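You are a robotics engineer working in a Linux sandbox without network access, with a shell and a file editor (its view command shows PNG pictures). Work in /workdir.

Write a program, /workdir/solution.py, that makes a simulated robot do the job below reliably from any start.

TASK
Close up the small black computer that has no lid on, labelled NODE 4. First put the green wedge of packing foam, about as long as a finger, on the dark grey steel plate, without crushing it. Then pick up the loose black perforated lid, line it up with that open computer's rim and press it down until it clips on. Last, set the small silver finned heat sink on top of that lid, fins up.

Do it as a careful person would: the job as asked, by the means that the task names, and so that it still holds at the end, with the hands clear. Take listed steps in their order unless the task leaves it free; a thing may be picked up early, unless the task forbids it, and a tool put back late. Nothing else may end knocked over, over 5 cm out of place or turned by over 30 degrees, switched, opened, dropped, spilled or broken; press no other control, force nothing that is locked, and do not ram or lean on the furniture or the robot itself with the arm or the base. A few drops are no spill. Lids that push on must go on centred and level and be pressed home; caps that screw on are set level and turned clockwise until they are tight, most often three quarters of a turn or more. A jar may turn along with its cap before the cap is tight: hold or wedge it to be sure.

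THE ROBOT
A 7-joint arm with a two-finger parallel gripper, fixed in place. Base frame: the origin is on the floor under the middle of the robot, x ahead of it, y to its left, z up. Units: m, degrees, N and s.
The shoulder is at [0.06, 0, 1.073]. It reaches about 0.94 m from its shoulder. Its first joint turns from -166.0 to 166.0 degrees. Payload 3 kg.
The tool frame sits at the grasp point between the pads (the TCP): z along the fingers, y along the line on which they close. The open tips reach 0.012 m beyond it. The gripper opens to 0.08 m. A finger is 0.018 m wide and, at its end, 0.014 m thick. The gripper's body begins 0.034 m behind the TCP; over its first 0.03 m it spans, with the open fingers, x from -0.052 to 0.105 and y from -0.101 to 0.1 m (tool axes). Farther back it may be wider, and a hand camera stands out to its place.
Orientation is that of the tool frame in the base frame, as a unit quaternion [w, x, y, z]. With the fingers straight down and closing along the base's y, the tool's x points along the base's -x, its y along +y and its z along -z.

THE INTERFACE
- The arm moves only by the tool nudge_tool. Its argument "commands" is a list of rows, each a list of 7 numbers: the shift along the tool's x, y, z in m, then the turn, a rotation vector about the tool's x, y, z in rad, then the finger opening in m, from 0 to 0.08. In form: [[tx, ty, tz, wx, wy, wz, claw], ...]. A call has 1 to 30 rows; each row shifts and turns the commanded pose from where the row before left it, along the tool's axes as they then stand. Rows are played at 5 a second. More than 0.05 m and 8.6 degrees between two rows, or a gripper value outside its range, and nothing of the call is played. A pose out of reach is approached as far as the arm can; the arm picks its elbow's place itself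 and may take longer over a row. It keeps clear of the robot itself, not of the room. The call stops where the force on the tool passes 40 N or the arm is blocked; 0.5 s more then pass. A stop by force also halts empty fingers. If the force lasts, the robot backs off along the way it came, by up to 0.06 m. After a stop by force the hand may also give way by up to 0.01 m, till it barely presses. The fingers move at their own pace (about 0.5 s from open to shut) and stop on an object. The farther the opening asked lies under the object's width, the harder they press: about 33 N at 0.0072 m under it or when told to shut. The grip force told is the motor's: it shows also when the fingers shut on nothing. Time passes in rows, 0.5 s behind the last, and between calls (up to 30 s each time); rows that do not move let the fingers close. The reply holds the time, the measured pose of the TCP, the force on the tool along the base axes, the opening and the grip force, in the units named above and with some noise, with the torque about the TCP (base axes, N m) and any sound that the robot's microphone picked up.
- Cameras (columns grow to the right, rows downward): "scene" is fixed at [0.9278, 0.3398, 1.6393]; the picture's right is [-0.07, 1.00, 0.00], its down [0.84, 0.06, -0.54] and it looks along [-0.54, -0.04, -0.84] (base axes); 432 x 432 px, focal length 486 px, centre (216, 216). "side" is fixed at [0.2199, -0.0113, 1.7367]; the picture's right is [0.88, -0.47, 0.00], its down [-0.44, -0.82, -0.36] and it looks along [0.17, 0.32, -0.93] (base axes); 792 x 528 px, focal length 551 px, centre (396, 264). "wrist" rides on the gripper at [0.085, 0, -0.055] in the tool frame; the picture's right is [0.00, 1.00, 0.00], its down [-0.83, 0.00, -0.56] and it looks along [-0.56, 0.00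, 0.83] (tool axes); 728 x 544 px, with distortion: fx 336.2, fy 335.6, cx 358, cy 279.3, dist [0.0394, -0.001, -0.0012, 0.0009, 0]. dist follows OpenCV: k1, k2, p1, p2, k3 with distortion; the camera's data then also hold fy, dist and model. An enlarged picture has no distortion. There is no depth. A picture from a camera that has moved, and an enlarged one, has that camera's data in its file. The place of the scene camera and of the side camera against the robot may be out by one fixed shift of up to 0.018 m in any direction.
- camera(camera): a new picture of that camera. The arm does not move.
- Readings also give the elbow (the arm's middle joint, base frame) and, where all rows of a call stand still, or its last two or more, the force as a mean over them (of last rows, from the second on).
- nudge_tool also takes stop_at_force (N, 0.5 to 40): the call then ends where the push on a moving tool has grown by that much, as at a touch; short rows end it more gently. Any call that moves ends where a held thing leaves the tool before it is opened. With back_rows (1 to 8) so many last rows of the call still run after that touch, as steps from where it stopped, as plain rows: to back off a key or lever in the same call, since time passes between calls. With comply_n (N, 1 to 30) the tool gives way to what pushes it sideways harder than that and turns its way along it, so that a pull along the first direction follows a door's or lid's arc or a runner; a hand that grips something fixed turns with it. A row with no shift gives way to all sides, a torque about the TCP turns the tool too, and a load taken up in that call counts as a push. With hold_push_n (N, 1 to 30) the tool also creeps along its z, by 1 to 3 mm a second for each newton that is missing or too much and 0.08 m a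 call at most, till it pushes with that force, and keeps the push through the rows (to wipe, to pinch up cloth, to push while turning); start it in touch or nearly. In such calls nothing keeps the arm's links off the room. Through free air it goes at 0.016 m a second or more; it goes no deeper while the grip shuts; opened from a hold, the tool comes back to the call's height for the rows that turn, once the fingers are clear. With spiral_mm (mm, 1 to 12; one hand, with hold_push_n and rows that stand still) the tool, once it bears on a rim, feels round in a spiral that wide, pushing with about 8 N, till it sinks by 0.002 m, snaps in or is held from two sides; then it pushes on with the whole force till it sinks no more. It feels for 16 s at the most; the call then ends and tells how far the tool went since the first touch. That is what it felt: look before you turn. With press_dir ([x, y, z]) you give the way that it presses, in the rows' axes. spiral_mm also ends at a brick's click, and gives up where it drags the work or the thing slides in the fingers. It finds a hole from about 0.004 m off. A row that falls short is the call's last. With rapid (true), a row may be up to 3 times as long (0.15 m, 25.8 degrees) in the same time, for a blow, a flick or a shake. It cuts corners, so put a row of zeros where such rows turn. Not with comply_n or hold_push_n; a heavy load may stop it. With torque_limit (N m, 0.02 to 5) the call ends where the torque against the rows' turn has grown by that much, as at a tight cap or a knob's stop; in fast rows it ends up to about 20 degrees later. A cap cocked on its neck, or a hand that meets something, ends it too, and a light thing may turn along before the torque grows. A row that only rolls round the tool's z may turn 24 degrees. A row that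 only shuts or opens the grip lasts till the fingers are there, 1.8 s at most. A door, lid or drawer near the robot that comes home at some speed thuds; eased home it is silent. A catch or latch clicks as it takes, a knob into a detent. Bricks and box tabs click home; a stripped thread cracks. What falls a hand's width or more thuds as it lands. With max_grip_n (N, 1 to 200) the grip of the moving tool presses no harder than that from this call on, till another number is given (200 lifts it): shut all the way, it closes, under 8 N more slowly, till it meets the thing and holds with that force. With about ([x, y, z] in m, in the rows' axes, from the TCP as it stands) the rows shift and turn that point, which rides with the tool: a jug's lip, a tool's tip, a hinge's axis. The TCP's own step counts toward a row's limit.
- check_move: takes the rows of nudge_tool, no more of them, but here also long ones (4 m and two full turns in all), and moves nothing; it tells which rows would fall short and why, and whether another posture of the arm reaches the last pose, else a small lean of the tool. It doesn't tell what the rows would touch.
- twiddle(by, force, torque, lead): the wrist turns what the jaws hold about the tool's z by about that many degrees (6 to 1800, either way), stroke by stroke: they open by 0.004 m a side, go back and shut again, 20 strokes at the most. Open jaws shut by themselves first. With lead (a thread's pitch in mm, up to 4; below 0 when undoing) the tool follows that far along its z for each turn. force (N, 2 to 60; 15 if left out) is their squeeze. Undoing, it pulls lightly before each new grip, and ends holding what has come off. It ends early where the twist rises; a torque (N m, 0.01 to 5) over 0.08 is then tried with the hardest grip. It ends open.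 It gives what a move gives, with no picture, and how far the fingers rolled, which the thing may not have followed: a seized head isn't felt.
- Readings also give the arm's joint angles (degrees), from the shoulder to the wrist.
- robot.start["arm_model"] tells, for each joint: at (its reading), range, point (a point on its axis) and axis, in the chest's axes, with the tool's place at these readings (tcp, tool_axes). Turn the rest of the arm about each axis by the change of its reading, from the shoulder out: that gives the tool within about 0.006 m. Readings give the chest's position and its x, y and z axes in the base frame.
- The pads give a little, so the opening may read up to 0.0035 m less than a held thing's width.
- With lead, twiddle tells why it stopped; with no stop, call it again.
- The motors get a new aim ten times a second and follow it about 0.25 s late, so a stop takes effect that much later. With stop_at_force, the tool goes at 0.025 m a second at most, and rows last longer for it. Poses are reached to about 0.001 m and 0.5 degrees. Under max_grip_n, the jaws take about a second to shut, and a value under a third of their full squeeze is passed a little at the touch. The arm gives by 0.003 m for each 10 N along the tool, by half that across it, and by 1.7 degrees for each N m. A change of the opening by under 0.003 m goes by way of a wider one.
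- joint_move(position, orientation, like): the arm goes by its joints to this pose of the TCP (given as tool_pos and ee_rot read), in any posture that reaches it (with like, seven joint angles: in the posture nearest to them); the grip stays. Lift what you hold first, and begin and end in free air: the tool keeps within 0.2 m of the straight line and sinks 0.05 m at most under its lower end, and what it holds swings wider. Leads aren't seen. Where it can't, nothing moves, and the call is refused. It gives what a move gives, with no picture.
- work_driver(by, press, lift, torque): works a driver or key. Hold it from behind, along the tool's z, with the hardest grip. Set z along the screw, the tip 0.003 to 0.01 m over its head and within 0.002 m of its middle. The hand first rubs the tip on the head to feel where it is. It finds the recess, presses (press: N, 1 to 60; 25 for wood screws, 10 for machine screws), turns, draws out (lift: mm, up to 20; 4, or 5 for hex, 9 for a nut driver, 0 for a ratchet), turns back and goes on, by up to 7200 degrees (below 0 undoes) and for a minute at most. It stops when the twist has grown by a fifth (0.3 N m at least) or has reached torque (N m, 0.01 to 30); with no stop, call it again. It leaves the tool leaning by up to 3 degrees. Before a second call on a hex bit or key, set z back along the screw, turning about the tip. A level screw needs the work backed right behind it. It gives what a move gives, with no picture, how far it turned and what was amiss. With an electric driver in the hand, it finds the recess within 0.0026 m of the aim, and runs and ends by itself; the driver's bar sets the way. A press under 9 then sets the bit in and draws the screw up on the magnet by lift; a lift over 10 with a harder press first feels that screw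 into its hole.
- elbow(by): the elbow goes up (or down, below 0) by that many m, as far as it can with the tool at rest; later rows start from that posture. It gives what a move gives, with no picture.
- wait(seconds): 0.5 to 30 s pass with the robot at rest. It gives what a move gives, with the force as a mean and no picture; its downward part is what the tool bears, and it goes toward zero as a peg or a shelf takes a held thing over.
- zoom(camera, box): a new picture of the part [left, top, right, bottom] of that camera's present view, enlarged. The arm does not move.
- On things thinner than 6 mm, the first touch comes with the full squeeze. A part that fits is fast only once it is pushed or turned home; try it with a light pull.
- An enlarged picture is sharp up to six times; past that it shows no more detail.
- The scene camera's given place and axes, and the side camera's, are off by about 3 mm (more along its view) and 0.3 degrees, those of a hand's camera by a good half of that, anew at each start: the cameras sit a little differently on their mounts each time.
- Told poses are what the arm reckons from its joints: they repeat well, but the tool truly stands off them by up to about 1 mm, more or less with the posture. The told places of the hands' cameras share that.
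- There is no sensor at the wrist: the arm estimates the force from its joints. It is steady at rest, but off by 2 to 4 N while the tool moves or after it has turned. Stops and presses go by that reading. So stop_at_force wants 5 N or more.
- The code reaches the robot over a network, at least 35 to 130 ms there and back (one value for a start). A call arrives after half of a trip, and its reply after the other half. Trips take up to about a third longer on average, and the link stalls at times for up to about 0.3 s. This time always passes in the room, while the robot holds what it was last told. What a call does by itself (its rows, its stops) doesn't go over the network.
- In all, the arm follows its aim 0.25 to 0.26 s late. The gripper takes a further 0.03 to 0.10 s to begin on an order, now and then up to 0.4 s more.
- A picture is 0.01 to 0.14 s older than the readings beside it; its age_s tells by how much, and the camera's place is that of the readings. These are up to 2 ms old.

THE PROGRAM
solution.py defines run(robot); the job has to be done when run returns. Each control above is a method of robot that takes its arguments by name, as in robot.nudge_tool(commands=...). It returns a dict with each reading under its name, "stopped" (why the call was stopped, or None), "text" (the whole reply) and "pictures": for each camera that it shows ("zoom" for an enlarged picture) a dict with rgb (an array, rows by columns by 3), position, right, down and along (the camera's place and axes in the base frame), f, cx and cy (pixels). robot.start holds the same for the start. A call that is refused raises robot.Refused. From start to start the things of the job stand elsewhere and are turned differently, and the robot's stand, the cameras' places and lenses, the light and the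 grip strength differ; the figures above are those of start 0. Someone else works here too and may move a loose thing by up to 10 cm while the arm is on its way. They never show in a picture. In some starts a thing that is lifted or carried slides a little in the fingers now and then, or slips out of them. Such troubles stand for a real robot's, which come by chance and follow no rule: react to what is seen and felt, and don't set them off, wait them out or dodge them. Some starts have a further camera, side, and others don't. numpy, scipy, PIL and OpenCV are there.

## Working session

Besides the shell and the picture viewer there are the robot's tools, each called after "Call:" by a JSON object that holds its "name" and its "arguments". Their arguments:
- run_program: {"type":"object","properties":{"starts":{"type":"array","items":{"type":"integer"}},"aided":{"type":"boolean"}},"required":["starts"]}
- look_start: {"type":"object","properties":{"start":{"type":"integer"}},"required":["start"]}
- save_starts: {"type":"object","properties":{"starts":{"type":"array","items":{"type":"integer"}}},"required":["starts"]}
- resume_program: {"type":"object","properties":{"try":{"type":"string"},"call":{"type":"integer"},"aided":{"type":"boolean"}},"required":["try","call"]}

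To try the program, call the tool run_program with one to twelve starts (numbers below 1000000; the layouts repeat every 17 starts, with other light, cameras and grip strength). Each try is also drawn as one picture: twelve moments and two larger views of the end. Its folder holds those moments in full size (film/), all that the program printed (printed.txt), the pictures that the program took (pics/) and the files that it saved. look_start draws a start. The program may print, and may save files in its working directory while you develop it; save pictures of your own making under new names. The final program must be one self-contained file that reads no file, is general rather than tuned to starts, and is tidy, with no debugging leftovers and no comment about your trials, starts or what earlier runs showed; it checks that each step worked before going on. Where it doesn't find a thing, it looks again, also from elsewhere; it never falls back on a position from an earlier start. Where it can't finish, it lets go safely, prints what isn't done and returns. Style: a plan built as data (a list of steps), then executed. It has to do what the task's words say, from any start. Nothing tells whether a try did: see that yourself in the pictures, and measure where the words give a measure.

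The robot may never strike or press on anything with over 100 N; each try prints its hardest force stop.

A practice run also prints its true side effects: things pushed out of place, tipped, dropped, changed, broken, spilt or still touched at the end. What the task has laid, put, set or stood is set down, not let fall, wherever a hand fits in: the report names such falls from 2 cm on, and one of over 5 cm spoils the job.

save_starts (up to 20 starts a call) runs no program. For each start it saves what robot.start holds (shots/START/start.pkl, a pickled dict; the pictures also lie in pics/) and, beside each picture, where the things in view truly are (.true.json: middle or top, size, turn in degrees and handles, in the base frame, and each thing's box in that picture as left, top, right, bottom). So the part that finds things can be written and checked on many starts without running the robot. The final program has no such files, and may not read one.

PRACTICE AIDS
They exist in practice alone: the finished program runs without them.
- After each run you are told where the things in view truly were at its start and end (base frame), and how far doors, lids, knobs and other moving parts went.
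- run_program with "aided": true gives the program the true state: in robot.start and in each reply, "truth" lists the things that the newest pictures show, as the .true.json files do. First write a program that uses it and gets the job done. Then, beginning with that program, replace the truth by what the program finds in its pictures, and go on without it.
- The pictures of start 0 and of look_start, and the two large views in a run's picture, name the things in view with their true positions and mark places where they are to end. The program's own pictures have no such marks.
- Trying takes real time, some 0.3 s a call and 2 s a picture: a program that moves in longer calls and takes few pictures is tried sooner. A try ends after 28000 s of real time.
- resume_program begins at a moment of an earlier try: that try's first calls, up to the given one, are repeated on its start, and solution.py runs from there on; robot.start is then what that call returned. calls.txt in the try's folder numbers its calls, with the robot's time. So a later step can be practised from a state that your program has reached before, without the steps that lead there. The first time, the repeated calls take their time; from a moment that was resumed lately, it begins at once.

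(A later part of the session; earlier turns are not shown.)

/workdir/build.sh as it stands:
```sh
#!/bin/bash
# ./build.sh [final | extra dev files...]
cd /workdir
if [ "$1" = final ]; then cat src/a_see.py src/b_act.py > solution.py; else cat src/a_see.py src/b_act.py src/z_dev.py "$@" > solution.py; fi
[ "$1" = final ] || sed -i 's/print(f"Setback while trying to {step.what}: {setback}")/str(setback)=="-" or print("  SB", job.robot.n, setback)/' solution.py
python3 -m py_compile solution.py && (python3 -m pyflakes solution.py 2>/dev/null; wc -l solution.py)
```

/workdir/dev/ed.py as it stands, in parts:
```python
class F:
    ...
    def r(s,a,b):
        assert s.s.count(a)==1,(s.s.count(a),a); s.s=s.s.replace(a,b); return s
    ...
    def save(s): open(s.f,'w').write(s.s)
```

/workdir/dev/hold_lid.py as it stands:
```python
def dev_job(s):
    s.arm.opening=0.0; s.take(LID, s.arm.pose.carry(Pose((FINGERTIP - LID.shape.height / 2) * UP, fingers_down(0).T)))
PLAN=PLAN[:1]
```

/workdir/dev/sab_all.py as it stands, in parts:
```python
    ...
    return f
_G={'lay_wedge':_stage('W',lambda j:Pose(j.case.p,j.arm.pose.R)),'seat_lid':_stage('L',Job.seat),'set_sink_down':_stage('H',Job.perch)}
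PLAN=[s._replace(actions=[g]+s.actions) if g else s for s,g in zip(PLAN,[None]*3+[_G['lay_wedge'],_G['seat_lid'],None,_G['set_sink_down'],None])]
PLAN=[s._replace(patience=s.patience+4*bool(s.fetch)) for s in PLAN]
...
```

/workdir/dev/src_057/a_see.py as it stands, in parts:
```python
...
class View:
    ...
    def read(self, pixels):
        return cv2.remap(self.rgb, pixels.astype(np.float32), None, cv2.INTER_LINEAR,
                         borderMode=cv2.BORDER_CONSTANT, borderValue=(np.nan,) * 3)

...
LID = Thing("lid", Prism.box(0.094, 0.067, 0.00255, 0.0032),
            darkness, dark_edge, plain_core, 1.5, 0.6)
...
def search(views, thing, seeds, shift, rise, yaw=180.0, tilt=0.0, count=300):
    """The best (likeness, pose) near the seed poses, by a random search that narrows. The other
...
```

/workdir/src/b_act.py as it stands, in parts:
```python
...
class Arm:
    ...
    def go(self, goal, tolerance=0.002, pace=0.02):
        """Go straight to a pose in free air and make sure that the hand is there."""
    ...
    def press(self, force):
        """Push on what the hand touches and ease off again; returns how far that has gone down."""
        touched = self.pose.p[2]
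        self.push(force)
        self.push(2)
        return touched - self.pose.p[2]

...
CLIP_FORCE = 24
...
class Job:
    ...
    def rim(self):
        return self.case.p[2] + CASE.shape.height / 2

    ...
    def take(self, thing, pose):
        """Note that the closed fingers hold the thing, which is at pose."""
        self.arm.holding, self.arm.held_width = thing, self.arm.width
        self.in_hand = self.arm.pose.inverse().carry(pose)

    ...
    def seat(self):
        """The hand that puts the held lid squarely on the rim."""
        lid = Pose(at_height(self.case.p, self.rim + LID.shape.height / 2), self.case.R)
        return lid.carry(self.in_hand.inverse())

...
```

```bash
cd /workdir; dev/lg 063_start601 | head -60; echo; dev/lg 058_start601 | grep -A16 '== seat_lid'
```

```text
start W=[0.343,0.121,0.794,172.0,0.0] C=[0.708,0.334,0.817,87.0,0.0] L=[0.71,0.333,0.854,-93.0,0.0]
== seat_lid
 #1 126.7 2 [0.7129,0.3326,0.8647] F [-1.3,-1.3,0.6] w 0.0658 35.1 L=[0.713,0.333,0.855,-92.0,0.0]
 #2 'wrist'} L=[0.713,0.334,0.855,-92.0,0.0]
refine -> [0.9333,([0.7131 0.3336 0.8551] yaw 88.3 tilt 0.3)]
refine -> [0.8788,([0.7086 0.3336 0.8169] yaw 86.8 tilt 0.0)]
 #4 128.0 2 [0.7078,0.3324,0.8471] F [-1.7,-1.0,0.0] w 0.0658 34.9 L=[0.708,0.333,0.838,-93.0,0.0]
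 #5 130.8 14 S6 [0.7079,0.3321,0.8414] F [-0.1,0.1,-0.3] w 0.0658 34.9 TOUCH C=[0.708,0.333,0.817,87.0,0.0] L=[0.708,0.333,0.832,-93.0,0.0]
 #6 132.6 6 {'hold_push_n': 24} [0.7095,0.3331,0.8404] F [-4.0,-2.6,23.8] w 0.0658 35.3 snap C=[0.709,0.334,0.816,87.0,0.0] L=[0.71,0.334,0.831,-93.0,0.0]
 #7 134.3 6 {'hold_push_n': 2} [0.7084,0.3326,0.8413] F [1.9,0.1,2.2] w 0.0658 34.9 pop C=[0.709,0.334,0.817,87.0,0.0] L=[0.709,0.334,0.832,-93.0,0.0]
!! Setback('the lid did not go into the rim')
== recover
 #8 135.1 1 [0.7084,0.3326,0.8413] F [1.9,0.0,2.2] w 0.0658 35.0 
 #9 135.9 1 [0.7084,0.3326,0.8413] F [1.7,-0.1,2.4] w 0.0658 35.4 
 #10 136.7 1 [0.7083,0.3326,0.8413] F [1.7,-0.1,2.4] w 0.0658 35.1 
 #11 138.1 4 [0.7083,0.3325,0.8614] F [1.4,-0.7,-2.1] w 0.0658 35.4 L=[0.708,0.333,0.852,-93.0,0.0]
== seat_lid
 #12 139.1 2 [0.7081,0.3315,0.8634] F [0.9,-0.1,-1.9] w 0.0658 34.9 L=[0.708,0.333,0.854,-93.0,0.0]
refine -> [0.8852,([0.7082 0.3326 0.8536] yaw 86.8 tilt 0.4)]
refine -> [0.9032,([0.7091 0.3336 0.8169] yaw 86.9 tilt 0.0)]
 #15 140.4 2 [0.709,0.3333,0.8467] F [1.5,-0.1,-1.4] w 0.0658 34.9 L=[0.709,0.334,0.837,-93.0,0.0]
 #16 141.4 2 [0.7084,0.3322,0.8464] F [1.3,0.0,-1.3] w 0.0658 35.3 L=[0.709,0.333,0.837,-93.0,0.0]
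 #17 143.9 13 S6 [0.7085,0.3325,0.8414] F [-0.9,0.2,1.6] w 0.0658 35.2 TOUCH L=[0.709,0.333,0.832,-93.0,0.0]
 #18 145.7 6 {'hold_push_n': 24} [0.7098,0.3332,0.8404] F [-4.4,-1.6,22.6] w 0.0658 34.7 C=[0.71,0.334,0.816,87.0,0.0] L=[0.71,0.334,0.831,-93.0,0.0]
 #19 147.4 6 {'hold_push_n': 2} [0.7088,0.3319,0.8414] F [-0.4,1.4,2.6] w 0.0658 34.6 C=[0.709,0.333,0.817,87.0,0.0] L=[0.709,0.333,0.832,-93.0,0.0]
!! Setback('the lid did not go into the rim')
== recover
 #20 148.2 1 [0.7089,0.3318,0.8414] F [-0.5,1.0,2.7] w 0.0658 34.6 
 #21 149.0 1 [0.7089,0.3317,0.8414] F [-0.6,0.9,2.8] w 0.0658 35.2 
 #22 149.8 1 [0.7089,0.3316,0.8414] F [-0.5,0.7,2.8] w 0.0658 35.1 
 #23 151.2 4 [0.7089,0.3319,0.8612] F [-0.1,-1.5,0.4] w 0.0658 35.3 L=[0.709,0.333,0.852,-93.0,0.0]
== seat_lid
 #24 152.2 2 [0.7079,0.3323,0.8639] F [-0.2,-0.4,-0.4] w 0.0658 35.1 L=[0.708,0.333,0.854,-93.0,0.0]
refine -> [0.8852,([0.7085 0.3335 0.8541] yaw 86.8 tilt 0.4)]
refine -> [0.9091,([0.7094 0.3326 0.8169] yaw 86.8 tilt 0.0)]
 #27 153.5 2 [0.7092,0.3321,0.8469] F [0.1,-0.2,-1.3] w 0.0658 34.9 L=[0.709,0.333,0.837,-93.0,0.0]
 #28 154.5 2 [0.7089,0.331,0.8467] F [0.3,-0.5,-1.6] w 0.0658 35.2 L=[0.709,0.332,0.837,-93.0,0.0]
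 #29 157.2 14 S6 [0.7092,0.3311,0.8414] F [-0.2,0.6,2.1] w 0.0658 34.8 TOUCH C=[0.709,0.332,0.817,87.0,0.0] L=[0.709,0.332,0.832,-94.0,0.0]
 #30 158.9 6 {'hold_push_n': 24} [0.7103,0.3317,0.8406] F [-5.4,-2.3,24.3] w 0.0658 35.2 C=[0.71,0.333,0.816,87.0,0.0] L=[0.71,0.333,0.831,-93.0,0.0]
 #31 160.7 6 {'hold_push_n': 2} [0.7092,0.331,0.8414] F [-1.2,0.7,2.9] w 0.0658 34.8 C=[0.71,0.332,0.817,87.0,0.0] L=[0.71,0.332,0.832,-94.0,0.0]
!! Setback('the lid did not go into the rim')
== recover
 #32 161.5 1 [0.7092,0.3309,0.8414] F [-1.4,0.3,2.8] w 0.0658 35.0 
 #33 162.3 1 [0.7092,0.3308,0.8414] F [-1.4,0.2,3.1] w 0.0658 35.3 
 #34 163.1 1 [0.7092,0.3308,0.8414] F [-1.5,0.0,3.1] w 0.0658 35.3 
 #35 164.5 4 [0.7092,0.3302,0.8623] F [-0.6,-0.9,1.8] w 0.0658 34.9 C=[0.709,0.332,0.817,87.0,0.0] L=[0.709,0.331,0.853,-94.0,0.0]
== seat_lid
 #36 165.5 2 [0.7087,0.3319,0.8631] F [0.0,-0.6,1.9] w 0.0658 34.9 L=[0.709,0.333,0.854,-94.0,0.0]
refine -> [0.9167,([0.7089 0.3331 0.8533] yaw 86.5 tilt 0.1)]
refine -> [0.8788,([0.7097 0.3319 0.8168] yaw 86.8 tilt 0.0)]
 #39 167.0 2 [0.7092,0.3308,0.8465] F [0.7,0.1,1.8] w 0.0658 35.0 L=[0.709,0.332,0.837,-93.0,0.0]
 #40 169.8 14 S6 [0.7098,0.331,0.8414] F [-0.9,0.3,1.6] w 0.0658 34.7 TOUCH C=[0.71,0.332,0.817,87.0,0.0] L=[0.71,0.332,0.832,-93.0,0.0]
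 #41 171.6 6 {'hold_push_n': 24} [0.7105,0.3314,0.8405] F [-5.1,-3.0,24.7] w 0.0658 34.6 C=[0.71,0.332,0.816,87.0,0.0] L=[0.711,0.332,0.831,-93.0,0.0]
 #42 173.3 6 {'hold_push_n': 2} [0.7095,0.3307,0.8416] F [-0.3,0.0,1.3] w 0.0658 35.0 C=[0.71,0.332,0.817,87.0,0.0] L=[0.71,0.332,0.832,-93.0,0.0]
!! Setback('the lid did not go into the rim')
== recover
 #43 174.1 1 [0.7095,0.3308,0.8416] F [-0.5,-0.3,1.1] w 0.0658 34.5 
 #44 174.9 1 [0.7095,0.3309,0.8416] F [-0.5,-0.2,1.0] w 0.0658 34.8 
 #45 175.7 1 [0.7096,0.3309,0.8416] F [-0.5,-0.1,1.0] w 0.0658 34.9 
 #46 177.1 4 [0.7088,0.3309,0.8622] F [-0.3,0.6,-1.8] w 0.0658 34.3 L=[0.709,0.332,0.853,-93.0,0.0]

== seat_lid
 #45 70.0 5 [0.5199,0.341,0.8267] F [0.8,0.3,-0.1] w 0.0658 35.1 L=[0.52,0.341,0.813,-93.0,0.0]
 #46 72.2 8 [0.7108,0.3322,0.8628] F [0.5,0.6,-1.3] w 0.0658 35.4 L=[0.711,0.332,0.85,-93.0,0.0]
refine -> [0.9516,([0.7109 0.332 0.8494] yaw 87.2 tilt 0.1)]
refine -> [0.8333,([0.7105 0.3327 0.8169] yaw 87.0 tilt 0.0)]
 #49 73.6 2 [0.7097,0.3327,0.8508] F [-0.4,0.7,0.5] w 0.0658 35.4 L=[0.71,0.333,0.838,-93.0,0.0]
 #50 74.5 2 [0.7106,0.3324,0.8508] F [1.1,0.2,-0.1] w 0.0658 35.2 L=[0.711,0.332,0.838,-93.0,0.0]
 #51 77.2 14 S6 [0.711,0.3324,0.8444] F [-1.0,1.2,1.6] w 0.0658 34.9 TOUCH C=[0.711,0.332,0.817,87.0,0.0] L=[0.711,0.332,0.832,-93.0,0.0]
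 #52 79.0 6 {'hold_push_n': 24} [0.7115,0.3329,0.8424] F [-7.1,-1.0,22.5] w 0.0658 34.7 snap C=[0.712,0.333,0.817,87.0,0.0] L=[0.712,0.333,0.83,-93.0,0.0]
 #53 80.7 6 {'hold_push_n': 2} [0.7112,0.3325,0.8427] F [-1.2,1.4,1.7] w 0.0658 34.9 C=[0.711,0.332,0.817,87.0,0.0] L=[0.711,0.332,0.831,-93.0,0.0]
 #54 81.7 2 [0.7112,0.3325,0.8427] F [-1.6,0.7,1.3] w 0.0658 34.8 L=[0.711,0.333,0.831,-93.0,0.0]
 #55 82.9 2 [0.7113,0.3325,0.8427] F [-1.5,1.2,0.6] w 0.0798 0.1 L=[0.711,0.332,0.831,-93.0,0.0]
 #56 83.9 2 [0.7111,0.3327,0.8613] F [-1.4,-0.8,-0.5] w 0.0798 0.0 
== press_lid_home
 #57 85.1 2 [0.7111,0.3328,0.8613] F [-1.7,-0.9,-0.5] w 0.0338 0.0 
 #58 86.7 5 S6 [0.7104,0.3326,0.8523] F [1.6,-0.2,1.3] w 0.0338 0.1 
 #59 89.8 14 S6 [0.7103,0.3326,0.8449] F [-0.1,0.1,2.0] w 0.0338 0.1 TOUCH C=[0.712,0.333,0.817,87.0,0.0] L=[0.712,0.333,0.831,-93.0,0.0]
```

```bash
cd /workdir/dev && cat > /tmp/e.py <<'E'
from ed import F
F('b_act.py').r('''        """Line it up with the rim, press it in and let go."""
''','''        """Line it up with the rim, press it in and let go. If it does not go in, it is lined up once
        more; after that it is let go all the same, as the fingertips may be bearing on the rim."""
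''').r('''        if arm.press(CLIP_FORCE) < 0.0006 and not arm.snapped:
            arm.holding = LID
''','''        if arm.press(CLIP_FORCE) < 0.0006 and not (arm.snapped or self.lined_up_before):
            arm.holding, self.lined_up_before = LID, True
''').r('''        self.lid_misses = 0
        self.take(LID''','''        self.lid_misses, self.lined_up_before = 0, False
        self.take(LID''').r('''        self.lid_misses = 0
        self.wedge_clearance''','''        self.lid_misses, self.lined_up_before = 0, False
        self.wedge_clearance''').save()
E
python3 - < /tmp/e.py; cd ..; python3 dev/res.py 058_start601 50 4 dev/hold_lid.py;  cat runs/057_start607/calls.txt | awk '$4=="camera"{printf "%s ",$1}'; ls runs/057_start607/pics | grep png | sed 's/_wrist.png//' | tr '\n' ' '
```

```text
1621 solution.py
2 4 5 7 9 11 12 14 16 32 34 44 50 51 53 55 62 71 73 85 87 98 100 112 114 116 118 125 128 129 145 146 171 197 199 201 204 206 216 221 000_scene.png 000_side.png 000 002 004 005_scene.png 007 010 012 013_scene.png 015 018 038 040 053 060 061_scene.png 064 066 075 086 088 103 106 119 122 136 138 141 143 151 154 155 173 174_scene.png 175_zoom.png 176_zoom.png 177_zoom.png 178_zoom.png 179_zoom.png 180_zoom.png 181_zoom.png 182_zoom.png 183_zoom.png 184_zoom.png 185_zoom.png 186_zoom.png 187_zoom.png 188_zoom.png 189_zoom.png 190_zoom.png 191_zoom.png 192_zoom.png 193_zoom.png 194_zoom.png 195_zoom.png 196_zoom.png 198_zoom.png 199_zoom.png 200_side.png 201_zoom.png 202_zoom.png 203_zoom.png 204_zoom.png 205_zoom.png 206_zoom.png 207_zoom.png 208_zoom.png 209_zoom.png 210_zoom.png 211_zoom.png 212_zoom.png 213_zoom.png 214_zoom.png 215_zoom.png 216_zoom.png 217_zoom.png 218_zoom.png 219_zoom.png 220_zoom.png 221_zoom.png 223_zoom.png 224_zoom.png 225_zoom.png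 227 229 232_scene.png 233_zoom.png 235 237 248 253 
```

Call:
{"name": "resume_program", "arguments": {"try": "057_start601", "call": 83, "aided": true}}

```text
start 601: the program ran to its end; ended at 164 s after 33 calls; force stops 0; side effects: none; picture: runs/064_start601/film.png
truly, at the start (base frame, m): foam wedge middle [0.696, 0.34, 0.835], turned -91.0 degrees; steel plate middle [0.335, 0.125, 0.782], turned 120.0 degrees; studded computer middle [0.71, 0.333, 0.817], turned 87.0 degrees; heat sink middle [0.584, 0.537, 0.785], turned -51.0 degrees; black computer lid middle [0.43, 0.3, 0.782], turned -90.0 degrees
truly, at the end (base frame, m): foam wedge middle [0.343, 0.121, 0.794], turned 172.0 degrees; steel plate middle [0.335, 0.125, 0.782], turned 120.0 degrees; studded computer middle [0.709, 0.332, 0.817], turned 87.0 degrees; heat sink middle [0.584, 0.537, 0.785], turned -51.0 degrees; black computer lid middle [0.709, 0.333, 0.832], turned -93.0 degrees; router power plug middle [0.673, 0.41, 0.813], turned -92.0 degrees; mini router middle [0.712, 0.427, 0.817], turned -92.0 degrees; torn card scrap middle [0.758, 0.096, 0.783], its own corners [[0.752, 0.134, 0.783], [0.721, 0.09, 0.791], [0.769, 0.061, 0.786], [0.798, 0.104, 0.784]], 100% lying open
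truly, parts that move: node 4 power button slides from 0 (shut) to 1 (open) mm: -0 at the start, -0 to -0 on the way, -0 at the end; node 2 cooling fan turns from 0 (shut) to 360 (open) degrees: -0 at the start, -0 to -0 on the way, -0 at the end; node 3 power button slides from 0 (shut) to 1 (open) mm: -0 at the start, -0 to -0 on the way, -0 at the end
  SB 7 the lid did not go into the rim
Done: the wedge is on the plate, the lid is clipped on and the heat sink stands on it.
clock 161.5 calls 28 bench 0.7805 lens [-0.4698 -0.3445 -0.6523]
```

```bash
cd /workdir; dev/lg 064_start601 20; grep -h -c . runs/064_start601/log.txt; for f in runs/0[3-6]*/log.txt; do awk -v f=$f '/== seat_lid/{s=1} /== check_lid/{s=0} s&&/snap|pop/{printf "%s:%s ",$1,($0~/pop/?($0~/snap/?"BOTH":"pop"):"snap"); n++} END{if(n>1)print f; else if(n)printf "\r"}' $f; done | sed 's/.*\r//'
```

```text
refine -> [0.8788,([0.7085 0.3329 0.8169] yaw 86.7 tilt 0.0)]
 #15 140.4 2 [0.7082,0.3312,0.8466] F [1.4,-0.2,-1.2] w 0.0658 34.9 L=[0.708,0.332,0.837,-93.0,0.0]
 #16 143.1 14 S6 [0.7082,0.3312,0.8412] F [-1.6,-0.6,1.1] w 0.0658 35.0 TOUCH C=[0.708,0.332,0.817,87.0,0.0] L=[0.708,0.332,0.832,-94.0,0.0]
 #17 144.9 6 {'hold_push_n': 24} [0.7095,0.3319,0.8406] F [-5.4,-3.2,23.6] w 0.0658 34.6 C=[0.709,0.333,0.816,87.0,0.0] L=[0.71,0.333,0.831,-93.0,0.0]
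 #18 146.6 6 {'hold_push_n': 2} [0.7081,0.3316,0.8413] F [-0.6,-0.2,2.5] w 0.0658 35.1 C=[0.708,0.332,0.817,87.0,0.0] L=[0.708,0.333,0.832,-94.0,0.0]
 #19 147.6 2 [0.708,0.3316,0.8414] F [-0.6,-0.2,0.8] w 0.0658 35.0 
 #20 148.8 2 [0.7079,0.3317,0.841] F [-0.7,-0.4,-0.1] w 0.0798 0.0 
 #21 149.8 2 [0.7081,0.3315,0.8588] F [-0.2,-1.3,0.4] w 0.0798 0.1 
== press_lid_home
 #22 151.0 2 [0.708,0.3316,0.8593] F [-0.2,-1.6,1.0] w 0.0341 0.1 
 #23 152.4 4 S6 [0.7083,0.3329,0.8514] F [0.2,1.1,-0.8] w 0.0341 0.0 
 #24 155.3 13 S6 [0.7083,0.3329,0.8463] F [0.3,-1.0,0.6] w 0.0341 0.4 TOUCH snap C=[0.709,0.333,0.817,87.0,0.0] L=[0.709,0.333,0.832,-93.0,0.0]
 #25 157.1 6 {'hold_push_n': 24} [0.7098,0.3338,0.846] F [-4.7,-3.6,24.3] w 0.0346 1.8 C=[0.71,0.333,0.816,87.0,0.0] L=[0.71,0.334,0.832,-93.0,0.0]
 #26 158.9 6 {'hold_push_n': 2} [0.7089,0.3329,0.8463] F [-0.5,1.1,1.7] w 0.0341 0.0 C=[0.709,0.333,0.817,87.0,0.0] L=[0.709,0.333,0.832,-93.0,0.0]
 #27 160.3 4 [0.7088,0.3329,0.8947] F [-2.3,-0.7,-1.3] w 0.0341 0.1 C=[0.709,0.332,0.817,87.0,0.0]
 #28 161.5 2 [0.7088,0.3329,0.8947] F [-2.4,-1.0,-1.4] w 0.0801 0.1 
 #29 164.3 11 [0.4612,0.2058,1.1009] F [0.3,-2.8,-0.2] w 0.0801 0.1 
39
#6:snap #7:pop #9:snap runs/042_start103/log.txt
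#6:snap #7:pop #52:snap runs/063_start601/log.txt
#6:snap #7:pop #24:snap runs/064_start601/log.txt
```

```bash
cd /workdir; cat > dev/seat.py <<'E'
import glob,re,sys,numpy as np
R=[]
for f in sorted(sum([glob.glob('runs/%s/log.txt'%a) for a in sys.argv[1:]],[])):
    L=open(f).read().split('\n'); sec=''
    z=lambda x:eval(re.search(r'(\[[-0-9., ]+\]) F',x).group(1))[2]*1000-800
    h=lambda x:'S' if ' snap' in x else 'P' if ' pop' in x else ''
    for i,l in enumerate(L):
        if l.startswith('=='): sec=l
        if sec=='== seat_lid' and "'hold_push_n': 24" in l:
            top=[k for k in range(i+1,min(i+12,len(L))) if "'hold_push_n': 24" in L[k]]
            R.append((z(L[i-1]),'%.1f%s>%.1f%s>%.1f%s'%(z(L[i-1]),h(L[i-1]),z(l),h(l),z(L[i+1]),h(L[i+1]))+(' top %.1f%s>%.1f'%(z(L[top[0]-1]),h(L[top[0]-1])+h(L[top[0]]).lower(),z(L[top[0]+1])) if top and '!!' not in ''.join(L[i:top[0]]) else '')))
print(*[r[1] for r in sorted(R)],sep=' | ')
E
python3 dev/seat.py '04[3-7]*' '05[2-8]*'; dev/lg 063_start601 | tail -14
```

```text
41.0>39.7S>40.0 top 44.2>44.0 | 41.2>39.9S>40.0 top 44.5>44.2 | 41.7>40.1>40.7 top 44.7>44.5 | 41.7>40.1S>40.2 top 44.5>44.5 | 41.7>40.3>40.9 top 44.7>44.6 | 41.7>40.6S>40.5 top 44.3>44.6 | 41.8>40.5S>40.6 top 45.0>44.9 | 41.8>40.6>40.9 top 44.9>44.8 | 41.9>40.0S>40.4 top 44.6>44.5 | 41.9>40.5S>41.0 top 44.7>44.9 | 41.9>40.7S>40.8 top 45.0>44.9 | 41.9>40.8S>41.0 top 44.8>44.7 | 42.0>40.1>40.7 top 45.0>44.8 | 42.0>40.1S>40.3 top 44.6>44.5 | 42.0>40.4S>40.6 top 44.8>44.8 | 42.0>40.5S>40.7 top 44.8>44.7 | 42.0>40.6S>40.7 top 44.8>44.9 | 42.0>40.7S>40.9 top 44.7>44.9 | 42.1>40.5S>40.7 top 44.6>44.6 | 42.1>40.5S>40.9 top 44.8>44.8 | 42.1>40.5S>40.9 top 44.8>45.0 | 42.1>40.6S>40.8 top 44.7>44.8 | 42.1>40.6S>40.8 top 44.9>44.8 | 42.1>40.6S>40.8 top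 44.9>44.8 | 42.1>40.9S>41.0 top 44.8>44.9 | 42.2>40.6S>40.9 top 45.0>44.9 | 42.3>40.5S>40.8 top 44.9>45.0 | 42.3>40.7>41.0 top 45.0>45.1 | 42.4>40.7>41.2 top 45.3>45.2 | 42.4>40.7S>40.9 top 44.9>44.9 | 42.4>41.1S>41.3 top 45.4>45.3 | 42.4>41.2S>41.9 top 45.1>45.1 | 42.5>40.7S>41.4 top 44.6>44.5 | 42.5>41.0S>41.2 top 45.2>45.1 | 42.5>41.0S>41.4 top 45.3>45.3 | 42.5>41.2S>41.3 top 45.4>45.4 | 42.5>41.2S>41.5 top 45.4>45.4 | 42.7>41.2>41.6 top 45.6>45.8 | 42.8>40.9S>41.2 top 45.3>45.4 | 42.8>41.6S>41.8 top 45.0>45.0 | 42.9>40.7S>41.0 top 45.1>44.8 | 43.2>41.6S>41.8 top 45.6>45.6 | 43.2>41.7S>41.9 top 46.2>46.0 | 43.3>41.6S>42.1 top 46.2>46.3 | 43.5>40.3S>40.7 top 44.9>45.0 | 43.5>41.8S>42.1 top 46.3>46.2 | 43.6>41.6S>42.0 top 44.4>44.1 | 43.6>42.0S>42.3 top 45.0>45.0 | 44.2>40.5S>40.6 top 44.9>44.8 | 44.4>42.4S>42.7 top 44.9>44.9 | 44.9>43.0S>43.2 top 45.5>45.6
 #52 183.5 6 {'hold_push_n': 24} [0.711,0.3314,0.842] F [-6.1,-3.2,23.7] w 0.0658 34.9 snap C=[0.711,0.332,0.816,87.0,0.0] L=[0.711,0.332,0.83,-94.0,0.0]
 #53 185.3 6 {'hold_push_n': 2} [0.7102,0.331,0.8422] F [-0.4,0.6,2.0] w 0.0658 34.6 C=[0.711,0.332,0.817,87.0,0.0] L=[0.711,0.332,0.831,-94.0,0.0]
 #54 186.3 2 [0.71,0.3305,0.8422] F [-1.0,1.6,1.4] w 0.0658 34.5 C=[0.71,0.331,0.817,87.0,0.0] L=[0.71,0.331,0.831,-94.0,0.0]
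 #55 187.5 2 [0.7097,0.3303,0.8409] F [-1.4,0.4,-1.1] w 0.0798 0.1 
 #56 188.4 2 [0.7097,0.3303,0.8589] F [-1.6,0.8,-1.3] w 0.0798 0.2 
== press_lid_home
 #57 189.6 2 [0.7097,0.3304,0.859] F [-1.5,0.7,-1.2] w 0.0341 0.0 
 #58 191.0 4 S6 [0.7099,0.3314,0.8524] F [0.2,0.2,-0.1] w 0.0341 0.0 
 #59 193.9 14 S6 [0.7103,0.332,0.8453] F [0.3,-1.1,2.7] w 0.0341 0.7 TOUCH 
 #60 195.7 6 {'hold_push_n': 24} [0.7116,0.3326,0.8449] F [-3.9,-3.8,24.3] w 0.0346 2.4 C=[0.711,0.332,0.816,87.0,0.0] L=[0.711,0.332,0.83,-94.0,0.0]
 #61 197.5 6 {'hold_push_n': 2} [0.7106,0.3314,0.8453] F [0.2,-1.3,1.3] w 0.0341 0.0 C=[0.711,0.331,0.817,87.0,0.0] L=[0.711,0.331,0.831,-94.0,0.0]
 #62 198.9 4 [0.7105,0.3314,0.895] F [-1.1,-0.4,-1.1] w 0.0341 0.0 
 #63 200.1 2 [0.7105,0.3314,0.8949] F [-1.1,-0.4,-1.1] w 0.0801 0.2 
 #64 202.9 11 [0.4613,0.2036,1.0997] F [2.3,-4.5,-1.4] w 0.0801 0.1 
```

```bash
cd /workdir; python3 -c "
from PIL import Image
import numpy as np
d='runs/057_start607/pics/'
ims=[(255*(np.array(Image.open(d+f+'_wrist.png').convert('RGB').resize((364,272)))/255)**0.7).astype('uint8') for f in ('086','103','119','136','088','106','122','138')]
Image.fromarray(np.vstack([np.hstack(ims[:4]),np.hstack(ims[4:])])).save('pics/a.png')"
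```

```text
(no output)
```

View /workdir/pics/a.png

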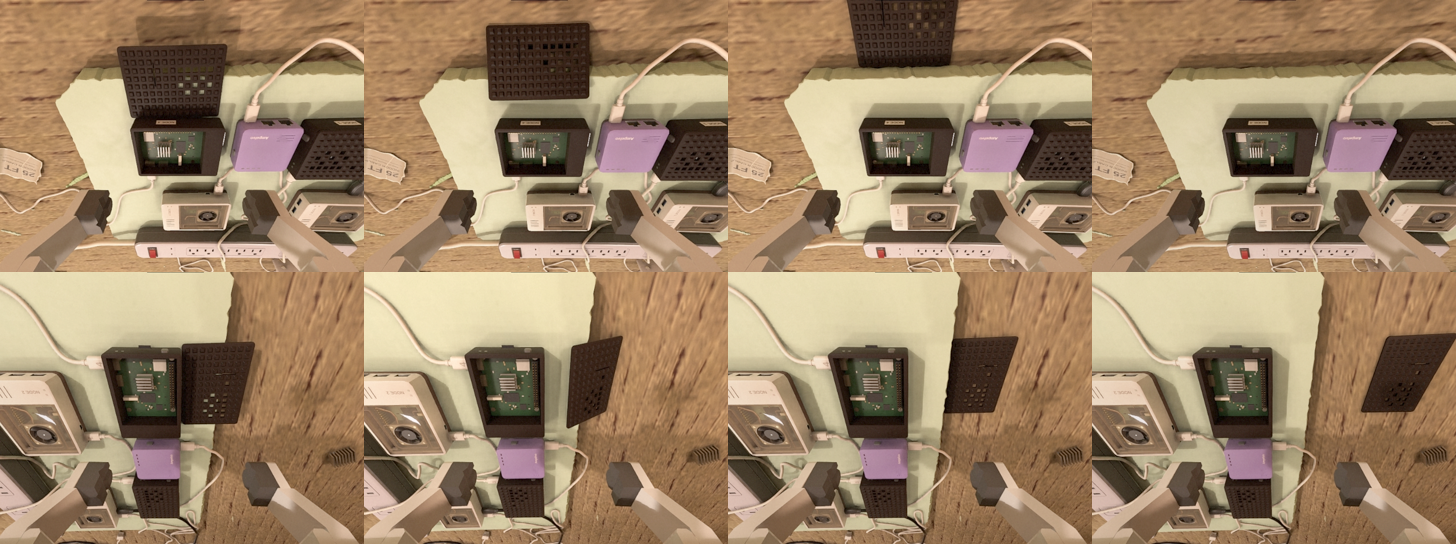

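```bash
cd /workdir
sed -i "s/_G={'lay_wedge'/_G={'carry_wedge'/; s/_G\['lay_wedge'\]/_G['carry_wedge']/" dev/sab_all.py; ./build.sh
```

```text
1602 solution.py
```

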